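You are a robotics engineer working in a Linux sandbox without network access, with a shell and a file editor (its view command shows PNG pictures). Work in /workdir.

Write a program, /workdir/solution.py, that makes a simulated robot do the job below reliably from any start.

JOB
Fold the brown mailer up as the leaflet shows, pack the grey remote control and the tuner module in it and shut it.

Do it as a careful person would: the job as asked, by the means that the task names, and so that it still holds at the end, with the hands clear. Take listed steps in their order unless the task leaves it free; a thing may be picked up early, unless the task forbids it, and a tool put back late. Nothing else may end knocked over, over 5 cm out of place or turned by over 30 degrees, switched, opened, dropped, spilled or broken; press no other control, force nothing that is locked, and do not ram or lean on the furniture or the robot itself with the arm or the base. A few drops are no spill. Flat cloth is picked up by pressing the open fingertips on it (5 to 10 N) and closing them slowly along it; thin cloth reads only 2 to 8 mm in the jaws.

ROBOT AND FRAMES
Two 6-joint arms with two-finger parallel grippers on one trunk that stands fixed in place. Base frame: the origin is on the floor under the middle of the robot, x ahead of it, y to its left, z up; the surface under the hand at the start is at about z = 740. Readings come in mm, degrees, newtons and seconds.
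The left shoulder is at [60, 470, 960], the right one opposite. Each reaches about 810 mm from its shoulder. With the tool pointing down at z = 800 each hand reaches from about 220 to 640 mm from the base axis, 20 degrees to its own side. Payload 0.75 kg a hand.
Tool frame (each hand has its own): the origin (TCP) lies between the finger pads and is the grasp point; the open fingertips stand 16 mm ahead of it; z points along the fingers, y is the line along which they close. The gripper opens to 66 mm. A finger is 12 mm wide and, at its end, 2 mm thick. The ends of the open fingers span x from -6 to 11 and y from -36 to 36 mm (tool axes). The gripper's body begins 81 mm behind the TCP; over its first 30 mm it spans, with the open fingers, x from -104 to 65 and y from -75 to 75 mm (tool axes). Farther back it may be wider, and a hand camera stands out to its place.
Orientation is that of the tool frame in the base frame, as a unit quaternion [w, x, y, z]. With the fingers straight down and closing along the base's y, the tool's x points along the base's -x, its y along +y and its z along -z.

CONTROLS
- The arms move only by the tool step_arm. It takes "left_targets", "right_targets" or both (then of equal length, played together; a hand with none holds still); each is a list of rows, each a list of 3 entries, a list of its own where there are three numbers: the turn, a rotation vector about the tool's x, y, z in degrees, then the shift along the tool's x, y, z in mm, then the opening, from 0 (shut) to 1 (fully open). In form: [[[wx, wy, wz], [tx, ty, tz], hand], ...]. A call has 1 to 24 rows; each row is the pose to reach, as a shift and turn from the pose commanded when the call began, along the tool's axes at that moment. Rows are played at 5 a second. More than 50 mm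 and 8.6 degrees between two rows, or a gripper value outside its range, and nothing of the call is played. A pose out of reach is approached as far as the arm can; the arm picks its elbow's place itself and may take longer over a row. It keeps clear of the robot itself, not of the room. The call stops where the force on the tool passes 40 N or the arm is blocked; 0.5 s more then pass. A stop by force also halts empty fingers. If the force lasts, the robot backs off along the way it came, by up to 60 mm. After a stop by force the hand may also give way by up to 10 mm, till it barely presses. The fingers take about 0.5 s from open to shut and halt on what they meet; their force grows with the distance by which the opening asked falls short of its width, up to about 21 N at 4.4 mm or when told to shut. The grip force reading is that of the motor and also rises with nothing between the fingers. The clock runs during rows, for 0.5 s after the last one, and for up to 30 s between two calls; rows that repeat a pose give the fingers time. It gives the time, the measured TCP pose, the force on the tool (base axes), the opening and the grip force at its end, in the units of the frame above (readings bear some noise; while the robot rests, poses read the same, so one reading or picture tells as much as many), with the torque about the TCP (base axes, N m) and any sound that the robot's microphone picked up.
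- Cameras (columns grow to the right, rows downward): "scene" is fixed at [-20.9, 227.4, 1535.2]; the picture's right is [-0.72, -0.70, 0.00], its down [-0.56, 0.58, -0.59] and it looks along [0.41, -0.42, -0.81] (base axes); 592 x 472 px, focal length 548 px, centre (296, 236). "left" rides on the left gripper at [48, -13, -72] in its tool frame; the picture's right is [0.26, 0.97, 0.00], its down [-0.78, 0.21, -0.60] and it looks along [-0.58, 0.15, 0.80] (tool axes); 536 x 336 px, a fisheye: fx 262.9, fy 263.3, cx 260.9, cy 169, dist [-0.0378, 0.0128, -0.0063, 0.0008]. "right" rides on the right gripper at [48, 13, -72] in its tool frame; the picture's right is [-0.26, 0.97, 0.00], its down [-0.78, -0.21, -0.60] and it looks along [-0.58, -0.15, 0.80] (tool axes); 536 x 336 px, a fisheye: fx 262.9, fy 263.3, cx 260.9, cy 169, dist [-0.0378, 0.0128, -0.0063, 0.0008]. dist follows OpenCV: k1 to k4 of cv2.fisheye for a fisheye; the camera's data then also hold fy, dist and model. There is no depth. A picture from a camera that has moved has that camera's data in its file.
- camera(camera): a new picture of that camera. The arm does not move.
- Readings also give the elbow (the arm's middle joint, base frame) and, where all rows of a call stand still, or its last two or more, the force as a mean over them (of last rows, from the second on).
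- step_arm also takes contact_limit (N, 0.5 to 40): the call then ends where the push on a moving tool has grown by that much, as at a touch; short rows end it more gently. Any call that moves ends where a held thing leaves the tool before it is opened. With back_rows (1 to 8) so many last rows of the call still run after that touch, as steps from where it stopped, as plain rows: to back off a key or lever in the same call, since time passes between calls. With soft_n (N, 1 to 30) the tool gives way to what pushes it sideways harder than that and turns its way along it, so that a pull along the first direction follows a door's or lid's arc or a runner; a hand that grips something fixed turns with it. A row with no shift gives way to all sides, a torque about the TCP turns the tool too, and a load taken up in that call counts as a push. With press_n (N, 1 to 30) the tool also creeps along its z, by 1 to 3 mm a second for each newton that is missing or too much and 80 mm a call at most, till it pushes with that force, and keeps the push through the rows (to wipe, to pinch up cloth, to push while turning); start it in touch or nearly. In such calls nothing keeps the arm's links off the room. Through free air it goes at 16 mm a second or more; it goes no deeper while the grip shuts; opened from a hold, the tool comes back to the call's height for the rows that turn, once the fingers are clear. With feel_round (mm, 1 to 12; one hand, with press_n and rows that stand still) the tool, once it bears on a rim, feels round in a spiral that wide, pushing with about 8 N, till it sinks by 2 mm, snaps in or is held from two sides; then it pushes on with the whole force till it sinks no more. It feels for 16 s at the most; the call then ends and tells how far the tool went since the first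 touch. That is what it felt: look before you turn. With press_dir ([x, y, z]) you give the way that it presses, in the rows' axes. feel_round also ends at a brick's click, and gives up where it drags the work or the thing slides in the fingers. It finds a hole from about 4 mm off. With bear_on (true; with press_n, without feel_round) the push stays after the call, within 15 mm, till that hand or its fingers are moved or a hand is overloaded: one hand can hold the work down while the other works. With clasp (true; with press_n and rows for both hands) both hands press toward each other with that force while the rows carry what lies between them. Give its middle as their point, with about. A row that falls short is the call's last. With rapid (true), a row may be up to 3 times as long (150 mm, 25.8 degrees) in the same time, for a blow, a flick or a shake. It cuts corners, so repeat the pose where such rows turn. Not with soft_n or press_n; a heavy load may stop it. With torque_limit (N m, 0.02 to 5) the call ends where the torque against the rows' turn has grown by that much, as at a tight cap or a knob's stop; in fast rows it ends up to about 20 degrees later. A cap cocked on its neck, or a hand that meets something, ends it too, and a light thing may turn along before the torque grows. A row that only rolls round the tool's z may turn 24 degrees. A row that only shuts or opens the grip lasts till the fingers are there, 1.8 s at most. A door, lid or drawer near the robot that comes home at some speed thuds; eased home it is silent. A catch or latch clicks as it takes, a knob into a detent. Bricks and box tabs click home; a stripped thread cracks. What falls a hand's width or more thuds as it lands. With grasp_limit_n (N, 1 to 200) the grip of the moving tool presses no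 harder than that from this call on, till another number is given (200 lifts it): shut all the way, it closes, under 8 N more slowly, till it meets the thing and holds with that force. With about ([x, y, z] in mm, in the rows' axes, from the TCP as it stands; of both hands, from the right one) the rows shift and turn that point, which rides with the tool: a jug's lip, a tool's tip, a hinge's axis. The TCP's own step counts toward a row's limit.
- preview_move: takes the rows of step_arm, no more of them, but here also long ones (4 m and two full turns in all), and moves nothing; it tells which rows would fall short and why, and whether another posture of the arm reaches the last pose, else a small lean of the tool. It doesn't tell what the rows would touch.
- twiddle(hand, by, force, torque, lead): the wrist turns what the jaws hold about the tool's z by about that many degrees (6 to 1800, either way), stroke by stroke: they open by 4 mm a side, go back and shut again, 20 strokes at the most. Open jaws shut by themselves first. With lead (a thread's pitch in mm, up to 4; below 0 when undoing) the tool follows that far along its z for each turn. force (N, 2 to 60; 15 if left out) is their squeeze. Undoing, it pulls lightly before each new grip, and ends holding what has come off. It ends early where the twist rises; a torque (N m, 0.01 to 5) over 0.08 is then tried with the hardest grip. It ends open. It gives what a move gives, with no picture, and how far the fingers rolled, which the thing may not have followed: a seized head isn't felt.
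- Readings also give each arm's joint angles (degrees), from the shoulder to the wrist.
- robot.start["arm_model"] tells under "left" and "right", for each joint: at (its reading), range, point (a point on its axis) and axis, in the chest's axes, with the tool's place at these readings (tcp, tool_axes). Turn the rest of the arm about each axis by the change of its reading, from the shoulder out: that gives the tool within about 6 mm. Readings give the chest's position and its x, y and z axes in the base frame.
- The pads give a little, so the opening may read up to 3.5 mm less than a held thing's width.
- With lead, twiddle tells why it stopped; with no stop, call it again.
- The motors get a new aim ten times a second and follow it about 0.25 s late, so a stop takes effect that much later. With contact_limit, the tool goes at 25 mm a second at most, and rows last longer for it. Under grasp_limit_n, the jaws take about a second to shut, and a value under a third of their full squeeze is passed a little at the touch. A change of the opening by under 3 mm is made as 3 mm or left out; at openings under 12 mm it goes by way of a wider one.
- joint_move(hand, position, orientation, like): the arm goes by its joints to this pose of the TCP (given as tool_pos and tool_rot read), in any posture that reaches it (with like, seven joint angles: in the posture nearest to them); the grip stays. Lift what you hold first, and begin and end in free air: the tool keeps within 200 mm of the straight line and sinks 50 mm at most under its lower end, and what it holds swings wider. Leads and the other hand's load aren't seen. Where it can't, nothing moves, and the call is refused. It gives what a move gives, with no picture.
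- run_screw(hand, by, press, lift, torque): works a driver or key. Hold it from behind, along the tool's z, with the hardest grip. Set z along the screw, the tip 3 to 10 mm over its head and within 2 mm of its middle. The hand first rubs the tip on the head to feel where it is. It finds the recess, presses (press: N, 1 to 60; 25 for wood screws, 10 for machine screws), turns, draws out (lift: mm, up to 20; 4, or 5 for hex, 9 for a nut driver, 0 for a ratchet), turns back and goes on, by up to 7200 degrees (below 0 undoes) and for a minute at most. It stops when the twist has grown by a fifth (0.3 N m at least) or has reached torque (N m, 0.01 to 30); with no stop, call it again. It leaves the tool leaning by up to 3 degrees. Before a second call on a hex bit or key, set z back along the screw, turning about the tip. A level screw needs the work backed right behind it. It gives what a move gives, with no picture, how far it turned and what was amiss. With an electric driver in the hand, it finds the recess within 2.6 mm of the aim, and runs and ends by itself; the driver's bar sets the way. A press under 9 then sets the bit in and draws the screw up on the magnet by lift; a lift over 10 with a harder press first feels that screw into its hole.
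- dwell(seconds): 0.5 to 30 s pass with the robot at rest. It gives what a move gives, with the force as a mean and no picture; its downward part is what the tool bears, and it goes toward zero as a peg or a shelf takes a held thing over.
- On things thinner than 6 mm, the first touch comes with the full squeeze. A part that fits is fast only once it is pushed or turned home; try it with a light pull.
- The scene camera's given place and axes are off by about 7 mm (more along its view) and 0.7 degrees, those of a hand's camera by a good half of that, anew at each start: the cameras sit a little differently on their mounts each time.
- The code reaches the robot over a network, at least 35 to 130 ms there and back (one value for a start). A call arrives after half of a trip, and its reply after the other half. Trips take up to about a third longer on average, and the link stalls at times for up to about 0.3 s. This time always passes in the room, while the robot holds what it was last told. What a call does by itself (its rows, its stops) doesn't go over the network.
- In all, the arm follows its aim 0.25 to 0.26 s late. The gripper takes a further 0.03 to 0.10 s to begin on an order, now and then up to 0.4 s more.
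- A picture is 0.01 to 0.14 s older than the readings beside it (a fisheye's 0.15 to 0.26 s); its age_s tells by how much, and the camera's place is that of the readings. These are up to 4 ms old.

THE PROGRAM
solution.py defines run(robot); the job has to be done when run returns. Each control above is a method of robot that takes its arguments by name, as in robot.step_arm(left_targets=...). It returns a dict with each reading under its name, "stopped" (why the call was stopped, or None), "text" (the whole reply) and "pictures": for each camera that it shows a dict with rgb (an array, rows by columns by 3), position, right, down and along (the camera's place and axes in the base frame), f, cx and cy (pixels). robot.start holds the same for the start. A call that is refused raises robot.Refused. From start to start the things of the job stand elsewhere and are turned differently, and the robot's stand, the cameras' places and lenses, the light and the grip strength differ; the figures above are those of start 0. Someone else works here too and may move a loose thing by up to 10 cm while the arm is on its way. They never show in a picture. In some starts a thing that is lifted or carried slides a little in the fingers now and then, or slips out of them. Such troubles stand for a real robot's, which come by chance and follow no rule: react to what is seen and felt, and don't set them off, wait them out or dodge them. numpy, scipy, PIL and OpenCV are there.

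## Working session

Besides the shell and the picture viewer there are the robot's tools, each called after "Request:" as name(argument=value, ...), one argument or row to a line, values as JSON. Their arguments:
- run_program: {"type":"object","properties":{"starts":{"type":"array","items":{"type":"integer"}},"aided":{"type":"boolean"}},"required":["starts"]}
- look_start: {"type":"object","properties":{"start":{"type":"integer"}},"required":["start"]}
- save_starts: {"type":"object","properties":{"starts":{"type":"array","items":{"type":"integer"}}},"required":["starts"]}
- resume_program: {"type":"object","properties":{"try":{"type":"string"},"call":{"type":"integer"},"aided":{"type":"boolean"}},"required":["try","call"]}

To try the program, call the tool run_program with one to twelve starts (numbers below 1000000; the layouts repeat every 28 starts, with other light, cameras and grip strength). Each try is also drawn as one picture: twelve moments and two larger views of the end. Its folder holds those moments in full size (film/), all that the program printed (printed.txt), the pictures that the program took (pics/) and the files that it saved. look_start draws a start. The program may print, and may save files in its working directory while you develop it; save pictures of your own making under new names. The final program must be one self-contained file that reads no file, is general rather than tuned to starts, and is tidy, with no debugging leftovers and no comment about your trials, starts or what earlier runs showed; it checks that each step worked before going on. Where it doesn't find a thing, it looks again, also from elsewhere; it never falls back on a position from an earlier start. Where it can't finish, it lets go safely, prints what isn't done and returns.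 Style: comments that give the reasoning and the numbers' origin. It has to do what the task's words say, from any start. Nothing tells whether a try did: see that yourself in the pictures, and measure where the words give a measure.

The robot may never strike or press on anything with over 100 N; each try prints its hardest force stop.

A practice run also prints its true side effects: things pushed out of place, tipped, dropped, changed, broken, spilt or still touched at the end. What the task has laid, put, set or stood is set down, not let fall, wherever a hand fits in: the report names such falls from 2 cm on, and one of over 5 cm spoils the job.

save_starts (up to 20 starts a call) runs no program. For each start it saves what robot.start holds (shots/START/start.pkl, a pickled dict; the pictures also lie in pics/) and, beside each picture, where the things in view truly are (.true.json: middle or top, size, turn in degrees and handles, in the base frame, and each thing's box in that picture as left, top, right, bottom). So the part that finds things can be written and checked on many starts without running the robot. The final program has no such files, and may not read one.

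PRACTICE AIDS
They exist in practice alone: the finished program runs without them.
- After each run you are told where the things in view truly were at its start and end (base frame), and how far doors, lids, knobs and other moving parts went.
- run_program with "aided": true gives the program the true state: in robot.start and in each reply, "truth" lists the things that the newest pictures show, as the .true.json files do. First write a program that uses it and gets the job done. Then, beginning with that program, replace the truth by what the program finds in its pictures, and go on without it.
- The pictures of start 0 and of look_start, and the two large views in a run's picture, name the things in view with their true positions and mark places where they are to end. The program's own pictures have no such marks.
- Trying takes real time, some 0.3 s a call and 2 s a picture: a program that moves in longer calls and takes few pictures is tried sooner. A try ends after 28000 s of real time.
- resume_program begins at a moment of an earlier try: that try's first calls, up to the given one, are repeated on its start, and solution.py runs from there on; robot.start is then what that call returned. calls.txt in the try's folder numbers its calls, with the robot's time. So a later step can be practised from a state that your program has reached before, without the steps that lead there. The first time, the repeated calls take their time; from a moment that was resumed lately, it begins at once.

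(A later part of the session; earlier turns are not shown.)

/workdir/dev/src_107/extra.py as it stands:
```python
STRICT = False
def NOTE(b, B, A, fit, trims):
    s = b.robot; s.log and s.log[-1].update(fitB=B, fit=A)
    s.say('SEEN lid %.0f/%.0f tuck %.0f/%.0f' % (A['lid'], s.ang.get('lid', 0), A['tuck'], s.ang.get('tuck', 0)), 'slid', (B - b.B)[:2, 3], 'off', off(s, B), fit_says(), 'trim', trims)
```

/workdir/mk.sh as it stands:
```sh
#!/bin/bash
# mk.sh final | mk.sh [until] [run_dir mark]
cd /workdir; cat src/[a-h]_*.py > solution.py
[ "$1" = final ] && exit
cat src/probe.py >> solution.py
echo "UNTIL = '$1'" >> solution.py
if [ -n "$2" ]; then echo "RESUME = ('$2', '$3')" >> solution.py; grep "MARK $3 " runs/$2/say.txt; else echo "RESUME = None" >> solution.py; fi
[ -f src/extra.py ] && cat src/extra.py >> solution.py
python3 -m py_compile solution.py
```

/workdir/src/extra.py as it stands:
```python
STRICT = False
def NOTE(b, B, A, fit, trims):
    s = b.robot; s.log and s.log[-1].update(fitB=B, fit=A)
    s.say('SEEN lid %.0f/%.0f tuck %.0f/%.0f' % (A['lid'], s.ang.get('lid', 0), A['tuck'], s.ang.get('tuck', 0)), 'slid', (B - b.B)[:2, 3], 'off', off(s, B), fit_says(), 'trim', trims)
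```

```bash
cd /workdir; cat src/a_head.py src/e_bench.py src/h_pack.py
```

```text
"""Fold the brown mailer, pack the remote control and the tuner module, and shut the lid.

Units are mm, degrees and newtons. Poses are 4x4 matrices.

The mailer's own frame has its origin on the table under the middle of the floor panel, X toward
the lid, Y to the left and z up. Moves are written once, for the left hand on the left side, and
mirrored for the right hand.
"""
import re
from collections import namedtuple
from contextlib import suppress

import cv2
import numpy as np
from scipy.ndimage import map_coordinates
from scipy.optimize import least_squares
from scipy.spatial.transform import Rotation

inv, norm = np.linalg.inv, np.linalg.norm
X_AXIS, Y_AXIS, Z_AXIS = np.eye(3)
TABLE = 740.0


class Trouble(Exception):
    """A move was stopped or cannot be made, or a step did not work."""


class Slipped(Trouble):
    """What the hand carried has left it."""


# ------------------------------------------------------------------------------------ geometry

def vec(*values):
    return np.array(values, float)


def cos_sin(angle):
    return np.cos(np.radians(angle)), np.sin(np.radians(angle))


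def rot(axis, angle):
    """Turn about an axis (Rodrigues' formula)."""
    x, y, z = np.asarray(axis, float) / norm(axis)
    c, s = cos_sin(angle)
    K = vec((0, -z, y), (z, 0, -x), (-y, x, 0))
    return np.eye(3) + s * K + (1 - c) * K @ K


def from_rotvec(w):
    return Rotation.from_rotvec(w, degrees=True).as_matrix()


def to_rotvec(R):
    return Rotation.from_matrix(R).as_rotvec(degrees=True)


def pose(p=(0, 0, 0), R=np.eye(3)):
    T = np.eye(4)
    T[:3, :3], T[:3, 3] = R, p
    return T


def from_six(v):
    """Pose from a shift and a rotation vector."""
    return pose(v[:3], from_rotvec(v[3:]))


def to_six(T):
    return np.r_[T[:3, 3], to_rotvec(T[:3, :3])]


def on_table(x, y, yaw):
    return pose((x, y, TABLE), rot(Z_AXIS, yaw))


def planar(v):
    """Shift in x and y, and turn about z."""
    return pose((v[0], v[1], 0), rot(Z_AXIS, v[2]))


def yaw_of(T):
    return np.degrees(np.arctan2(T[1, 0], T[0, 0]))


def apply(T, points):
    return np.asarray(points, float) @ T[:3, :3].T + T[:3, 3]


def turn_about(point, axis, angle):
    R = rot(axis, angle)
    return pose(vec(*point) - R @ vec(*point), R)


def blend(T0, T1, share):
    return T0 @ from_six(share * to_six(inv(T0) @ T1))


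def gap(T0, T1):
    """Distance and angle between two poses."""
    d = to_six(inv(T0) @ T1)
    return norm(d[:3]), norm(d[3:])


def aim(heading, pitch, roll=0.0):
    """Tool axes for fingers that point along a heading and by pitch below level.

    With roll 0 the jaws are level and the hand's camera is underneath.
    """
    return rot(Z_AXIS, heading) @ rot(Y_AXIS, 90 + pitch) @ rot(Z_AXIS, roll)


def dense(corners, step):
    """Points round a polygon, at most step apart."""
    corners = np.asarray(corners, float)
    return np.concatenate([np.linspace(a, b, int(norm(b - a) / step) + 1, endpoint=False)
                           for a, b in zip(corners, np.roll(corners, -1, 0))])




# --------------------------------------------------------------------- keeping track of the mailer

# Hand poses for pictures: the fingertips' x, y and z from the mailer, heading, pitch and roll.
# Two show the whole mailer. Calibration takes poses like those of the work, because the errors
# of the readings change with the posture.
ABOVE, ASIDE = (-70, 60, 200, -15, 88, 0), (-40, 150, 190, -60, 80, 0)
FIRST_SIGHTS = ((0, 90, 200, -20, 90, 0), (20, 70, 140, -40, 75, 70), (0, 150, 130, -90, 60, 0),
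                (60, 120, 120, -100, 65, -70))
CLOSE_SIGHTS = (ABOVE, (-60, 100, 100, -20, 70, 30), (0, 20, 100, -60, 60, 90), (0, 150, 100, -90, 60, 0),
                (60, 120, 100, -110, 60, -70), (60, 80, 110, -70, 85, -80), (0, 20, 100, -60, 60, -90), ASIDE)

# A picture of the flat blank: the joint readings, the camera's pose from the blank, how well that
# is known, and the number of the place where the blank lay.
Sighting = namedtuple('Sighting', 'arm joints weights camera sureness place')


class Bench(Rig):
    """The robot, and what it knows of the mailer: its pose B and its crease angles."""

    def __init__(self, robot):
        super().__init__(robot)
        self.B, self.angles = None, dict.fromkeys(list(PANELS)[1:], 0.0)
        self.doubts = {}        # crease: the angles to try for it in the next survey
        self.locked = set()     # the names of the sides whose tabs are home
        self.sightings, self.places = [], []
        self.goods = {}         # name: pose, while it lies on the table
        self.mat = self.area = self.room = self.left_edge = self.home = None        # see map_table

    def at(self, arm, point, R, grip=0.0, finger=0, force=(0, 0, 0)):
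        """The row that puts the fingertips at a point; all in the mailer's frame, mirrored for the right hand.

        With finger 1 or -1 it is the tip of the finger on that side of the tool's y.
        """
        R = arm.mirror @ R @ arm.mirror
        tip = TIP + finger * arm.sign * grip * OPEN / 2 * Y_AXIS
        return Row(self.B @ pose(arm.mirror @ point - R @ tip, R), grip, self.B[:3, :3] @ arm.mirror @ force)

    def tip(self, arm):
        """Where the fingertips are, in the terms of at()."""
        return arm.mirror @ apply(inv(self.B) @ arm.tool(), TIP)

    def find_blank(self):
        """Roughly; the scene camera is asked first, as it is less far off than the hands."""
        for height in (0, 90):
            self.play({arm: arm.swing(Row(pose((330, (330 - height) * arm.sign, 1000 + height),
                                               aim(-20 * arm.sign, 90)), 1.0)) for arm in self.arms})
            for arm in (None, *self.arms):
                score, self.B = find_blank(self.look(arm))
                if score > .55:
                    return
        raise Trouble('the flat mailer was not found')

    def calibrate(self, sights):
        """Learn the errors of both arms' readings from pictures of the flat blank.

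        The left hand looks first and last, so if someone moves the blank meanwhile, the pictures
        disagree. Then they are dropped and taken again.
        """
        for _ in range(3):
            before = len(self.sightings), [arm.errors for arm in self.arms]
            self.places.append(self.B)
            if all(self.sight_blank(arm, some) for arm, some in
                   ((self.left, sights), (self.right, sights), (self.left, sights[:1]))):
                return
            del self.sightings[before[0]:], self.places[-1]
            self.left.errors, self.right.errors = before[1]
            self.find_blank()
        raise Trouble('the arms could not be calibrated on the blank')

    def sight_blank(self, arm, sights):
        """Take pictures from these poses; tells whether most were good and agree with all before."""
        good, misfit = 0, 0.0
        for x, y, z, heading, pitch, roll in sights:
            R = arm.mirror @ aim(heading, pitch, roll) @ arm.mirror
            poses = [pose(self.B[:3, 3] + arm.mirror @ (x, y + nearer, z) - R @ TIP, R) for nearer in (0, 40, 80, 120)]
            self.travel(arm, Row(max(poses, key=lambda T: min(arm.margin(T), 10)), 1.0), wait=1)
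            camera, fit = fit_camera(self.look(arm), self.B, sum(s.arm is arm for s in self.sightings) < 3)
            if fit.count > 60 and fit.share > .6:
                # Beside the picture's own error there is play in the joints: 0.4 mm and 0.12 degrees.
                spread = inv(fit.information) + np.diag(np.repeat((.4, .12), 3) ** 2)
                q = arm.solve(arm.reading)
                self.sightings.append(Sighting(arm, q, arm.weights(q), inv(self.B) @ camera,
                                               np.linalg.cholesky(inv(spread)).T, len(self.places) - 1))
                good, misfit = good + 1, self.fit_errors()
        self.park(arm)
        return good > len(sights) / 2 and misfit < 6

    def fit_errors(self):
        """Fit the errors and the blank's places to all sightings; returns the worst one's misfit."""
        n = len(ERROR_SIZES)

        def unpack(x):
            return ({self.left: x[:n], self.right: x[n:2 * n]},
                    [B @ planar(d) for B, d in zip(self.places, x[2 * n:].reshape(-1, 3))])

        def misfits(x):
            errors, places = unpack(x * sizes)
            return np.concatenate([x] + [
                s.sureness @ to_six(inv(places[s.place] @ s.camera) @ s.arm.true_pose(s.joints, errors[s.arm], s.weights)
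                                    @ s.arm.mount @ from_six(errors[s.arm][12:18])) for s in self.sightings])

        sizes = np.r_[ERROR_SIZES, ERROR_SIZES, (40, 40, 6) * len(self.places)]
        start = np.r_[self.left.errors, self.right.errors, (0, 0, 0) * len(self.places)] / sizes
        result = least_squares(misfits, start, loss='soft_l1', f_scale=2, max_nfev=8)
        errors, self.places = unpack(result.x * sizes)
        self.B = self.places[-1]
        for arm in self.arms:
            arm.errors = errors[arm]
            arm.order = arm.order._replace(row=arm.row._replace(pose=arm.pose_at(arm.order.joints)))
        return norm(result.fun[len(sizes):].reshape(-1, 6), axis=1).max() / np.sqrt(6)

    def expect(self, name, angle, most=100):
        """A crease is being worked: it should come to rest at this angle, but may be anywhere up to most."""
        self.angles[name], self.doubts[name] = angle, np.linspace(0, most, 13)

    def survey(self, arm, sights=(ABOVE, ASIDE)):
        """Measure the mailer's pose and creases anew, from the first of these poses that shows it well."""
        for x, y, z, *angles in sights:
            self.travel(arm, self.at(arm, (x, y, z), aim(*angles), 1.0), wait=1)
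            view = self.look(arm)
            if self.measure(view, self.B) or self.measure(view, scan_place(view, self.B, self.angles)):
                return view
        raise Trouble('the mailer does not look as it should')

    def measure(self, view, B):
        """Fit the mailer to a view, and keep the result if most of the silhouette agrees."""
        # A crease that has not been worked springs back flat; a worked one may rest some degrees off.
        loose = {name: 5 if abs(angle) > 5 else 1 for name, angle in self.angles.items()}
        angles = self.angles
        for _ in range(2):
            for name, choices in self.doubts.items():
                angles = {**angles, name: scan_crease(view, B, angles, name, choices)}
                loose[name] = 8
            B, angles, fit = fit_mailer(view, B, angles, loose)
        if fit.count < 60 or fit.share < .5:
            return False
        self.B, self.angles = B, {name: angle if loose[name] > 1 else 0.0 for name, angle in angles.items()}
        self.doubts = {}
        return True

    def is_near(self, goal, mm, deg):
        distance, angle = gap(self.B, goal)
        return distance < mm and angle < deg


# ------------------------------------------------------------------------------------- packing
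# The lid stands over the back wall, so a hand only gets into the tray leaning toward the front.
# Both goods therefore go in at the back, and the first is drawn forward to make room.

INSIDE = ((-35, 90, 190, -80, 85, 0), (-45, 60, 200, -40, 88, 0))      # poses that see the tray's floor


def leaning(bench, turn, x, z, lean, grip=0.0, force=(0, 0, 0)):
    """The row for fingertips in the tray's middle plane, with the jaws closing from front to back."""
    R = rot(Y_AXIS, -lean) @ aim(turn, 90)
    return Row(bench.B @ pose(vec(x, 0, z) - TIP[2] * R[:, 2], R), grip, bench.B[:3, :3] @ force)


def leaning_turn(bench, arm):
    return max((90, -90), key=lambda turn: arm.margin(leaning(bench, turn, 16, 10, 22).pose))


def at_front(bench, arm, x, y, z, grip):
    return bench.at(arm, (x, y, z), aim(-90, 85), grip)


def hold_front(bench, arm, x, y):
    """Pinch the front wall from above, slide the tray to x and y by it, and press it down."""
    bench.survey(arm)
    bench.travel(arm, at_front(bench, arm, -75, 220, 100, .45))
    bench.go(arm, *(at_front(bench, arm, x, 28, z, .45) for x, z in ((-75, 90), (-57, 72), (-57, 38))), mm=15, wait=1)
    bench.grip(arm, 0.0, grasp_limit_n=200)
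    if not .8 < arm.width < 2 * CARD:
        raise Trouble('the front wall is not between the fingers')
    slide_tray(bench, arm, x, y)
    bench.press(arm, 3, 6, 8)


def free_front(bench, arm):
    bench.press(arm, 4, 0)
    bench.grip(arm, .4)
    bench.go(arm, *(at_front(bench, arm, *point, .4) for point in ((-57, 28, 72), (-75, 28, 90), (-75, 220, 100))))
    bench.park(arm)


def put_in(bench, arm, name, x, lean, extra):
    """Set a good down in the tray at x; its lower edge is 5 mm plus extra over the fingers' reach."""
    bench.survey(arm)
    if not bench.is_near(on_table(WORK_X, WORK_Y, 0), 30, 10):
        hold_front(bench, arm, WORK_X, WORK_Y)
        free_front(bench, arm)
        bench.survey(arm)
    bench.park(arm)
    arm = pick(bench, name)
    turn, width = leaning_turn(bench, arm), GOODS[name][0]
    z = CARD + 5 + width / 2 * cos_sin(lean)[1] + extra

    def row(height, grip=0.0):
        # Going down half as slanted as the hand leans keeps both fingers clear of the walls.
        return leaning(bench, turn, x - (height - z) * np.tan(np.radians(lean)) / 2, height, lean, grip)

    carry(bench, arm, arm.line([Row(pose(90 * Z_AXIS) @ arm.row.pose, 0.0)], mm=15))
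    carry(bench, arm, arm.swing(Row(pose(230 * arm.sign * Y_AXIS) @ row(120).pose, 0.0)))
    carry(bench, arm, arm.line([row(120), row(z + 8)], mm=15))
    bench.go(arm, row(z), mm=3, wait=1)
    del bench.goods[name]
    arm.load = None
    bench.grip(arm, (width + 8) / OPEN)
    bench.go(arm, row(z + 25, arm.row.grip), mm=8)
    bench.go(arm, row(130, arm.row.grip), mm=15)
    return arm


def find_inside(bench, view, name, x_range):
    """How far back in the tray a good lies."""
    allowed = Plan.cover([apply(bench.B, [(x_range[i], y, 0) for i, y in ((0, -55), (1, -55), (1, 55), (0, 55))])])
    score, T = find_block([view], GOODS[name], allowed, CARD)
    T, fit = fit_block(view, pose(CARD * Z_AXIS) @ T, GOODS[name])
    if score < .5 or fit.share < .3:
        raise Trouble(f'the {name} is not in the mailer')
    return (inv(bench.B) @ T)[0, 3]


def shift_tuner(bench, arm, start, end):
    """Move the tuner from one x to another: pushed from behind if the lid lets the hand, else drawn by its top."""
    turn, top = leaning_turn(bench, arm), CARD + GOODS['tuner module'][2]

    def row(x, z, force=(0, 0, 0)):
        # The lean keeps the hand clear of the lid at the back, and the fingers of the front wall ahead.
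        return leaning(bench, turn, x, z, np.interp(x, (-18, 27), (15, 26)), force=force)

    if end < start < -5:
        # The slanting finger meets the tuner's upper edge with its tip 28 mm from the middle.
        start, end, z, force = start + 33, end + 28, top - 6, (0, 0, 0)
    else:
        spot = 12 if start < end else 6
        start, end, z, force = start + spot, end + spot, top - 1, (.7 * np.sign(end - start), 0, -3)
    bench.travel(arm, row(-12, 130))
    bench.go(arm, row(max(start - 6, -18), z + 25), mm=15)
    bench.go(arm, row(start, z), mm=4, wait=1)
    bench.trace(arm, [row(x, z, force) for x in (start, *np.linspace(start, end, 12))])
    bench.go(arm, row(end - 2, 60), row(-12, 130), mm=12)


def settle_tuner(bench, arm, search, wanted):
    """Look for the tuner within one range of x and bring it into another; returns the last view."""
    for _ in range(5):
        view = bench.survey(arm, INSIDE)
        x = find_inside(bench, view, 'tuner module', search)
        if wanted[0] < x < wanted[1]:
            return view
        shift_tuner(bench, arm, x, np.mean(wanted))
    raise Trouble('the tuner module could not be brought to its place in the mailer')


def pack(bench, name, *place):
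    """Put a good in, unless an earlier try did; returns a hand to look into the tray with."""
    return put_in(bench, hand_for(bench, name), name, *place) if name in bench.goods else bench.right


def pack_tuner(bench):
    arm = pack(bench, 'tuner module', 16, 22, 0)
    settle_tuner(bench, arm, (-36, 36), (-30, -16))     # leaves 45 mm or more for the remote
    bench.park(arm)


def pack_remote(bench):
    arm = pack(bench, 'remote control', 28, 27, 3)
    # The opening fingers push the tuner forward, but the tuck has to come down in front of it.
    find_inside(bench, settle_tuner(bench, arm, (-36, -5), (-29, -8)), 'remote control', (5, 36))
    bench.park(arm)


# ------------------------------------------------------------------------------ shutting the lid

SHUT_X = 360        # the lid's top is reached only this near


def crease_tuck(bench, arm):
    """Pinch the tuck from the side and roll it to 127 degrees; it springs back to about 64.

    Much more would slacken the tuck, whose spring is what holds the shut lid down.
    """
    def row(angle, y=53, grip=0.0):
        # The lid is drawn back meanwhile, so that the tuck's edge misses the hand that holds the tray.
        lid = np.interp(angle, (70, 127), (bench.angles['lid'], -12))
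        T = panel_frames({**bench.angles, 'lid': lid, 'tuck': angle})['tuck']
        T = T @ pose((TUCK_X + 35, y, 0), aim(-90, 0, 90))
        return bench.at(arm, T[:3, 3], T[:3, :3], grip)

    now = bench.angles['tuck']
    bench.expect('tuck', 64)
    bench.travel(arm, row(now, 170, .6))
    bench.go(arm, row(now, 53, .6), mm=15, wait=1)
    bench.grip(arm, 0.0, grasp_limit_n=200)
    bench.trace(arm, map(row, [*np.arange(now, 127, 4.5), 127, 127, *range(120, 65, -6)]))
    bench.grip(arm, .4)
    bench.go(arm, row(66, 170, .4), mm=15)


def crease_wing(bench, arm):
    """Sweep a wing round with one fingertip and press it flat on the lid; it springs back to square."""
    lid, name = panel_frames(bench.angles)['lid'], f'{arm.name} wing'

    def row(out, ahead, grip=1.0, force=(0, 0)):
        # Low on the wing, so that the push bends the wing's crease and not the lid's.
        T = lid @ pose((LID_X + 57, WING_Y + out, ahead), aim(-90, 0, -90) @ rot(Y_AXIS, 15))
        return bench.at(arm, T[:3, 3], T[:3, :3], grip, -1, lid[:3, :3] @ (0, *force))

    def behind(angle):
        (c, s), r = cos_sin(angle), np.interp(angle, (30, 90), (45, 39))
        give = np.interp(angle, (0, 25, 50, 100), (0, 6, 6, 0))         # the lid yields to the push
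        return row(r * c + 2 * s, r * s - 2 * c + give, force=(-s, c))

    bench.expect(name, 91)
    bench.travel(arm, Row(pose(50 * Z_AXIS) @ row(130, -22).pose, 1.0))
    bench.go(arm, row(80, -22), row(45, -22), mm=15)
    bench.trace(arm, map(behind, range(-20, 143, 6)))
    bench.trace(arm, [row(-32, HALF + 33 * g, g) for g in (.8, .6, .4, .2, .1, 0, 0, 0)], grasp_limit_n=10)
    bench.trace(arm, [row(-32, HALF + 33 * g, g) for g in (.3, .6, 1)]
                + [row(*p) for p in ((-20, 42), (0, 45), (20, 42), (40, 40), (70, 40), (100, 40))], grasp_limit_n=200)


def crease_lid(bench, arm, y):
    """Crease the wing on this hand's side, and the tuck, while the other hand holds the tray at y."""
    holder, wing = bench.other(arm), f'{arm.name} wing'
    hold_front(bench, holder, SHUT_X, y)
    bench.survey(arm, (ASIDE, ABOVE))
    if bench.angles['tuck'] < 25:
        crease_tuck(bench, arm)
    if bench.angles[wing] < 78:
        crease_wing(bench, arm)
    bench.park(arm)
    free_front(bench, holder)
    bench.survey(holder)
    bench.park(holder)
    if bench.angles['tuck'] < 25 or bench.angles[wing] < 78:
        raise Trouble(f'the tuck or the {wing} does not stay folded')


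def crease_right(bench):
    crease_lid(bench, bench.right, 0)


def crease_left(bench):
    # The left hand will lie level, 12 cm over the table, and has to clear the neighbour's things.
    crease_lid(bench, bench.left, min(bench.left_edge - 305, 0))


def outside(bench, arm, name, r, lid, tuck, R, force=0.0, off=0.0):
    """The row for shut fingertips on the outside of the lid or the tuck, r from its crease."""
    T = panel_frames({'back': 90, 'lid': lid, 'tuck': tuck})[name]
    inward = T[:3, 2]
    corner = abs(inward @ R[:, :2]) @ (5.5, 2)      # their end, 11 by 4 mm, touches with a corner
    return bench.at(arm, apply(T, (PANELS[name][1][0] + r, 0, -HALF - corner - off)), R, force=force * inward)


def tuck_in(bench):
    """Fold the tuck under and tip the lid, till the tuck is behind the front wall; then press the lid home.

    The tuck's edge clears that wall only if it is bent by 104 degrees when the lid passes 60; 120
    leaves 15 mm to spare. The left fingertips bend the tuck, near its edge where that takes least
    force. The right ones tip the lid, at the height where both pushes on the light box about cancel.
    """
    left, right = bench.arms
    slid, trim = np.zeros(3), np.zeros(3)

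    def on_tuck(lid, tuck, r, force=0.0, off=0.0):
        R = aim(-20, np.interp(lid + tuck, (100, 165), (70, 55)))
        row = outside(bench, left, 'tuck', r, lid, tuck, R, force, off)
        return row._replace(pose=pose(slid + trim) @ row.pose)

    def on_lid(lid, r, force=0.0, off=0.0):
        return outside(bench, right, 'lid', r, lid, 0, aim(-121, 43, 45), force, off)

    def step(start, end, arms):
        paths = {left: [], right: []}
        for lid, tuck, on_left, on_right in np.linspace(start, end, 6)[1:]:
            bend = 1.55 * max(tuck - 62, 0) / on_left       # the tuck's spring, in N mm a degree
            backward = -bend * cos_sin(lid + tuck)[0]
            paths[left].append(on_tuck(lid, tuck, on_left, bend))
            # The right hand takes that push, beyond the table's friction, and as much again for the lid's spring.
            paths[right].append(on_lid(lid, on_right, 2 * max(backward - .3, 0)))
        bench.play({arm: paths[arm] for arm in arms})
        # The left arm yields by up to 6 mm a newton here, so most of what it falls short is added to its rows.
        trim[:] += .6 * (apply(left.row.pose, TIP) - trim - apply(left.tool(), TIP))

    def follow_box(lid, tuck):
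        """If the box slides all the same, the left hand has to go with it, or the tuck unbends."""
        view, B, angles = bench.look(left), pose(slid) @ bench.B, {**bench.angles, 'lid': lid, 'tuck': tuck}
        for _ in range(2):
            B, angles, fit = fit_mailer(view, B, angles, {'lid': 10, 'tuck': 10})
        NOTE(bench, B, angles, fit, trim)
        if fit.count > 40 and fit.share > .5:
            slid[:] += ((B - bench.B)[:3, 3] - slid).clip(-12, 12)

    # The lid's and the tuck's angle, and how far from their creases the left and the right hand touch them.
    stations = vec((0, 63, 45, 62), (5, 78, 45, 62), (10, 94, 45, 62), (19, 104, 45, 62), (28, 113, 45, 62),
                   (35, 117, 45, 62), (42, 120, 45, 62), (49, 120, 45, 62), (56, 120, 44, 62), (62, 120, 37, 62),
                   (67, 117, 32, 62))
    alone = 2           # steps of the left hand before the lid leans enough for the right to get at it
    if bench.angles['lid'] > 25:
        # After a miss the lid rests half shut, and must not sink further till the tuck is bent.
        alone, stations[:, 3] = 0, np.interp(stations[:, 0], (28, 49), (16, 62))
    stations[:, 0] = stations[:, 0].clip(bench.angles['lid'])
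    bench.travel(left, Row(pose((0, 100, 10)) @ on_tuck(*stations[0, :3], 0, 30).pose, 0.0))
    for off in (16, 7):
        bench.go(left, on_tuck(*stations[0, :3], 0, off), mm=12)
    for start, end in zip(stations[:alone], stations[1:]):
        step(start, end, [left])
    lid, r = stations[alone, [0, 3]]
    bench.travel(right, Row(pose((0, -130, 60)) @ on_lid(lid, r, 0, 22).pose, 0.0))
    bench.go(right, on_lid(lid, r, 0, 22), mm=12)
    bench.go(right, on_lid(lid, r), mm=6)
    for start, end in zip(stations[alone:], stations[alone + 1:]):
        follow_box(*start[:2])
        step(start, end, bench.arms)
    # The left fingertips, now just over the front wall, stay till the tuck's edge is well down behind it.
    bench.play({left: [on_tuck(67, 111, 32, 1.8)], right: [on_lid(lid, 62, 5) for lid in (69, 71, 73, 75)]})
    bench.play({left: [on_tuck(67, 100, 32, 0, off) for off in (0, 8, 16, 25, 35)],
                right: [on_lid(lid, 62, 5) for lid in (76, 78, 80, 82, 85)]})
    bench.trace(right, [on_lid(90, 62, force) for force in (6, 7, 8, 8, 6, 3, 0)])
    bench.play({arm: arm.line([Row(pose(90 * Z_AXIS) @ arm.row.pose, 0.0)]) for arm in bench.arms})
    bench.park(*bench.arms)


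def press_lid(bench, arm):
    """Press on the lid near its front; returns how far it then stands over the walls."""
    def row(force, off=0):
        return outside(bench, arm, 'lid', 92, 90, 90, aim(-60, 85), force, off)

    bench.travel(arm, row(0, 70))
    bench.go(arm, row(0, 15), mm=15)
    bench.trace(arm, [row(0, off) for off in (12, 9, 6, 3, 0)] + [row(force) for force in (2, 4, 6, 6)])
    height = (arm.tool() - arm.row.pose)[2, 3]
    bench.rise(arm, 70)
    return height


def check_lid(bench):
    """A lid whose tuck has missed springs back to about 50 degrees, which shows best from the side."""
    bench.expect('lid', 90, 90)
    bench.angles['tuck'] = 90.0
    bench.survey(bench.right, ((-20, 170, 150, -90, 65, 0), ASIDE))
    if bench.angles['lid'] < 75:
        bench.expect('tuck', 50)
        raise Trouble('the lid did not stay shut')


def shut_lid(bench):
    if bench.angles['lid'] < 75:
        if not bench.is_near(on_table(SHUT_X, bench.B[1, 3], 0), 14, 5) and bench.angles['lid'] < 20:
            hold_front(bench, bench.right, SHUT_X, 0)
            free_front(bench, bench.right)
        bench.survey(bench.left, (ASIDE, ABOVE))
        bench.park(bench.left)
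        bench.doubts['lid'] = np.linspace(0, 90, 13)
        tuck_in(bench)
    check_lid(bench)
    if press_lid(bench, bench.right) > 7:
        raise Trouble('something keeps the lid from shutting fully')
    check_lid(bench)
    bench.park(bench.right)


# ----------------------------------------------------------------------------------- the whole job

# Each step begins and ends with the hands parked, and goes on from how it finds things.
STEPS = ((set_up, 'find the mailer'),
         (make_room, 'lay it within reach'),
         (prepare_left, 'crease the flaps on the left'),
         (prepare_right, 'crease the flaps on the right'),
         (tilt_back, 'lift the back wall'),
         (tilt_front, 'lift the front wall'),
         (fold_right, 'raise these walls and lock the right side over their ears'),
         (fold_left, 'lock the left side'),
         (pack_tuner, 'pack the tuner module'),
         (pack_remote, 'pack the remote control'),
         (crease_right, 'fold the tuck and the right wing'),
         (crease_left, 'fold the left wing'),
         (shut_lid, 'shut the lid'))


def retreat(bench):
    """Let go safely from wherever a step ended; a hand that holds the mailer down goes last."""
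    for arm in sorted(bench.arms, key=lambda arm: arm not in bench.movers):
        for _ in range(3):
            with suppress(Trouble, bench.robot.Refused):
                if holds(arm):
                    put_back(bench, arm)
                bench.back_out(arm)
                bench.park(arm)
                break


def take_stock(bench):
    """See how things stand after a step that went wrong."""
    for name in ('front', 'back'):
        if not bench.locked and bench.angles[name] > 45:
            bench.expect(name, 48)      # it was only held up, and has sprung back
    if bench.sightings:
        bench.survey(bench.right)
        bench.park(bench.right)
    for arm in bench.arms:
        if arm.load and not holds(arm):
            name, arm.load = arm.load, None
            try:
                locate_goods(bench, [name])
            except Trouble:
                del bench.goods[name]       # not on the table: the packing looks for it in the tray
            bench.park(*bench.arms)


def attempt(bench, step):
    """Try a step up to four times; returns why the last try failed, or None."""
    for tries in range(4):
        try:
            if tries:
                take_stock(bench)
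            return step(bench)
        except (Trouble, bench.robot.Refused) as trouble:
            why = trouble
            retreat(bench)
        if any(map(holds, bench.arms)):
            break       # any further move would open the hand in mid-air
    return why


def run(robot):
    bench = Bench(robot)
    for done, (step, _) in enumerate(STEPS):
        why = attempt(bench, step)
        if why:
            print(f'Gave up: {why}. Not done: {"; ".join(task for _, task in STEPS[done:])}.')
            return
    print('The mailer is folded, packed and shut.')
```

```bash
cd /workdir; ./mk.sh; sed -n 286,330p runs/108_start35/say.txt | cut -c1-200; grep -h 'HEARD' runs/108_start60/say.txt
```

```text
#307 SURVEY lock_side:16 r True n288 s0.91 e0.29 B [388. -15.   5.] off [-2.9  5.6 -0.3] rfear=84/90 rbear=83/90 rout=89/90 rtop=47/80 rinn=30/99
#308 . press_top:2 r [-22.1  87.8 120. ] e [0 0 0] F [-5  5  1] w 0.0 o 22 
#309 . press_top:3 r [-22.3  87.4  69.2] e [ 0 -1  0] F [ 1 -1  4] w 0.0 o 22 
#310 . press_top:4 r [-24.1  88.3  63.2] e [-2  0 -2] F [ 4  0 19] w 0.0 o 21 rtop=90 rinn=90
#311 . press_top:5 r [-23.8  87.5 123.1] e [-2 -1 -2] F [ 2 -2 -5] w 0.0 o 23 
#312 . lock_side:22 r [-86.  309.1 244.8] e [-1 -1  1] F [ 6 -2  1] w 66.0 o 22 
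#313 . fold_right:19 l [27.6 86.3 10.6] e [ 6 -2  4] F [0 2 5] w 26.2 o 5 lbear=81 lfear=89
#314 . fold_right:20 l [25.2 91.7 92.3] e [ 3  3 -4] F [ 1 -1 -5] w 26.2 o 6 lfear=83
#315 . fold_right:21 l [ -9.7  91.2 130.5] e [ 0  0 -2] F [ 0 -1 -5] w 26.2 o 5 
#317 . fold_right:22 l [-30.  349.8 242.6] e [ 1  1 -1] F [ 6 -4  1] w 66.0 o 5 
#317 MARK fold_right t 692.0 real 380 
#318 . fold_left:9 r [-71.4  58.4 200.9] e [-1 -2  1] F [-5  7 -1] w 66.0 o 6 
#319 SURVEY fold_left:9 r True n250 s0.91 e0.30 B [387. -14.   4.] off [-2.6  6.   0.5] lbear=91/81 rfear=84/90 rbear=82/90
#321 . fold_left:10 r [ -6.3  88.1 102.9] e [ 0 -1  0] F [ 0 -1  3] w 29.9 o 5 
#322 . fold_left:11 r [18.6 89.3 13.5] e [1 0 1] F [-4  4  4] w 29.9 o 4 
#323 . fold_left:18 r [19.3 89.4  7. ] e [1 0 1] F [-3  4  4] w 29.9 o 4 
#324 . fold_left:19 r [17.7 90.   3.5] e [ 0  1 -3] F [ 1  0 20] w 29.8 o 3  B[391 -21   3]
#325 . fold_left:20 r [16.9 90.7  3.7] e [-1  2 -3] F [-4  4 22] w 8.7 o 4 
#326 . fold_left:21 l [-40.2 147.9 191.1] e [ 0 -2  1] F [-5  6  0] w 66.0 o 20  B[393 -20   3]
#327 SURVEY fold_left:21 l True n284 s0.82 e0.22 B [390. -15.   3.] off [-2.6  4.8  0.2] lbear=90/81 rfear=84/90 rbear=82/90
#328 . crease_top:14 l [-32.8 223.6  59.5] e [1 0 0] F [ 2 -1  2] w 44.0 o 19 
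#329 . crease_top:15 l [-33.1 210.9  21.5] e [1 0 0] F [-2  2  4] w 44.0 o 21 
#330 . crease_top:16 l [-32.3 140.7  17.8] e [ 2  4 -2] F [-3  5  3] w 44.4 o 19 linn=34 lout=8
#331 . crease_top:17 l [-34.5 140.8  34.6] e [ 0  1 -1] F [ 0 -1  2] w 7.1 o 19 ltop=-1 linn=24 lout=32
#332 . crease_top:19 l [-34.5 139.9  35.3] e [-1 -2  0] F [ 1 -3  1] w 3.9 o 18 ltop=5 linn=16 lout=35
#333 . crease_top:22 l [-33.3 156.1  11.4] e [1 2 2] F [-5  9  4] w 2.6 o 18 ltop=90 linn=12 lout=8
#335 . crease_top:24 l [-33.2 134.2  50.1] e [1 2 0] F [ 3 -5  0] w 2.4 o 19 lbear=84 ltop=48 linn=5 lfear=85 lout=50
#336 . crease_top:26 l [-33.7 133.2  49.6] e [0 1 0] F [ 3 -7 -2] w 30.3 o 19 lbear=81 ltop=46 linn=18 lout=40
#337 . crease_top:27 l [-34.6 117.8 133.8] e [-1  1 -3] F [ 1 -1 -5] w 30.3 o 19 
#338 . roll_side:8 l [-22.1 170.1  96.7] e [ 0  1 -2] F [ 6 -2 -5] w 40.3 o 18 
#339 . roll_side:9 l [-21.2 168.1  28.9] e [ 1 -1  0] F [-4  3  4] w 40.3 o 19 
#342 . steer_tips:1 l [-18.2  91.5  34.4] e [4 1 2] F [ 6 -6  0] w 9.9 o 19 lbear=90 ltop=70 linn=110 lfear=90 lout=90 back=87
#343 . seat_tabs:5 l [-18.4  92.2  34. ] e [4 2 2] F [-2  8  2] w 8.7 o 18 ltop=79 linn=101
#344 HEARD click, click
#344 . seat_tabs:6 l [-20.4  92.3  18.1] e [2 2 0] F [ 1  1 14] w 9.2 o 19 
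#345 . seat_tabs:7 l [-24.4  95.1  16.3] e [-3  3 -5] F [ 3 -6 -5] w 26.9 o 19 linn=99
#346 . seat_tabs:8 l [-22.   94.5  77.6] e [-1  2 -3] F [ 0 -1 -5] w 26.9 o 19 
#347 . lock_side:16 l [-39.9 151.3 187.9] e [ 0  1 -2] F [ 6 -8  0] w 66.0 o 17 lid=-1
#348 SURVEY lock_side:16 l True n222 s0.78 e0.24 B [391. -14.   2.] off [-2.4  5.2  0.4] lfear=84/90 lout=89/90 ltop=47/80 linn=30/99 rfear=84/90 rbear=82/90
#349 . press_top:2 l [-22.4  86.6 122.5] e [ 0 -1  2] F [-5  9 -1] w 0.0 o 18 back=89
#350 . press_top:3 l [-22.4  86.9  70.2] e [ 0 -1  1] F [ 0 -1  3] w 0.0 o 19 
#351 . press_top:4 l [-23.4  88.2  63.6] e [-1  0 -1] F [ 3 -1 18] w 0.0 o 18 ltop=92 linn=87
#352 . press_top:5 l [-22.5  88.2 123.1] e [ 0  0 -2] F [ 1 -1 -4] w 0.0 o 18 
#353 . lock_side:22 l [-50.3 347.3 244.2] e [-1  0  1] F [ 5 -3  1] w 66.0 o 18 
#354 . fold_left:23 r [18.5 86.9  5.8] e [ 2 -2 -1] F [-1  0  2] w 8.3 o 6  B[394 -17   3]
#287 HEARD click, click
#330 HEARD click, click
```

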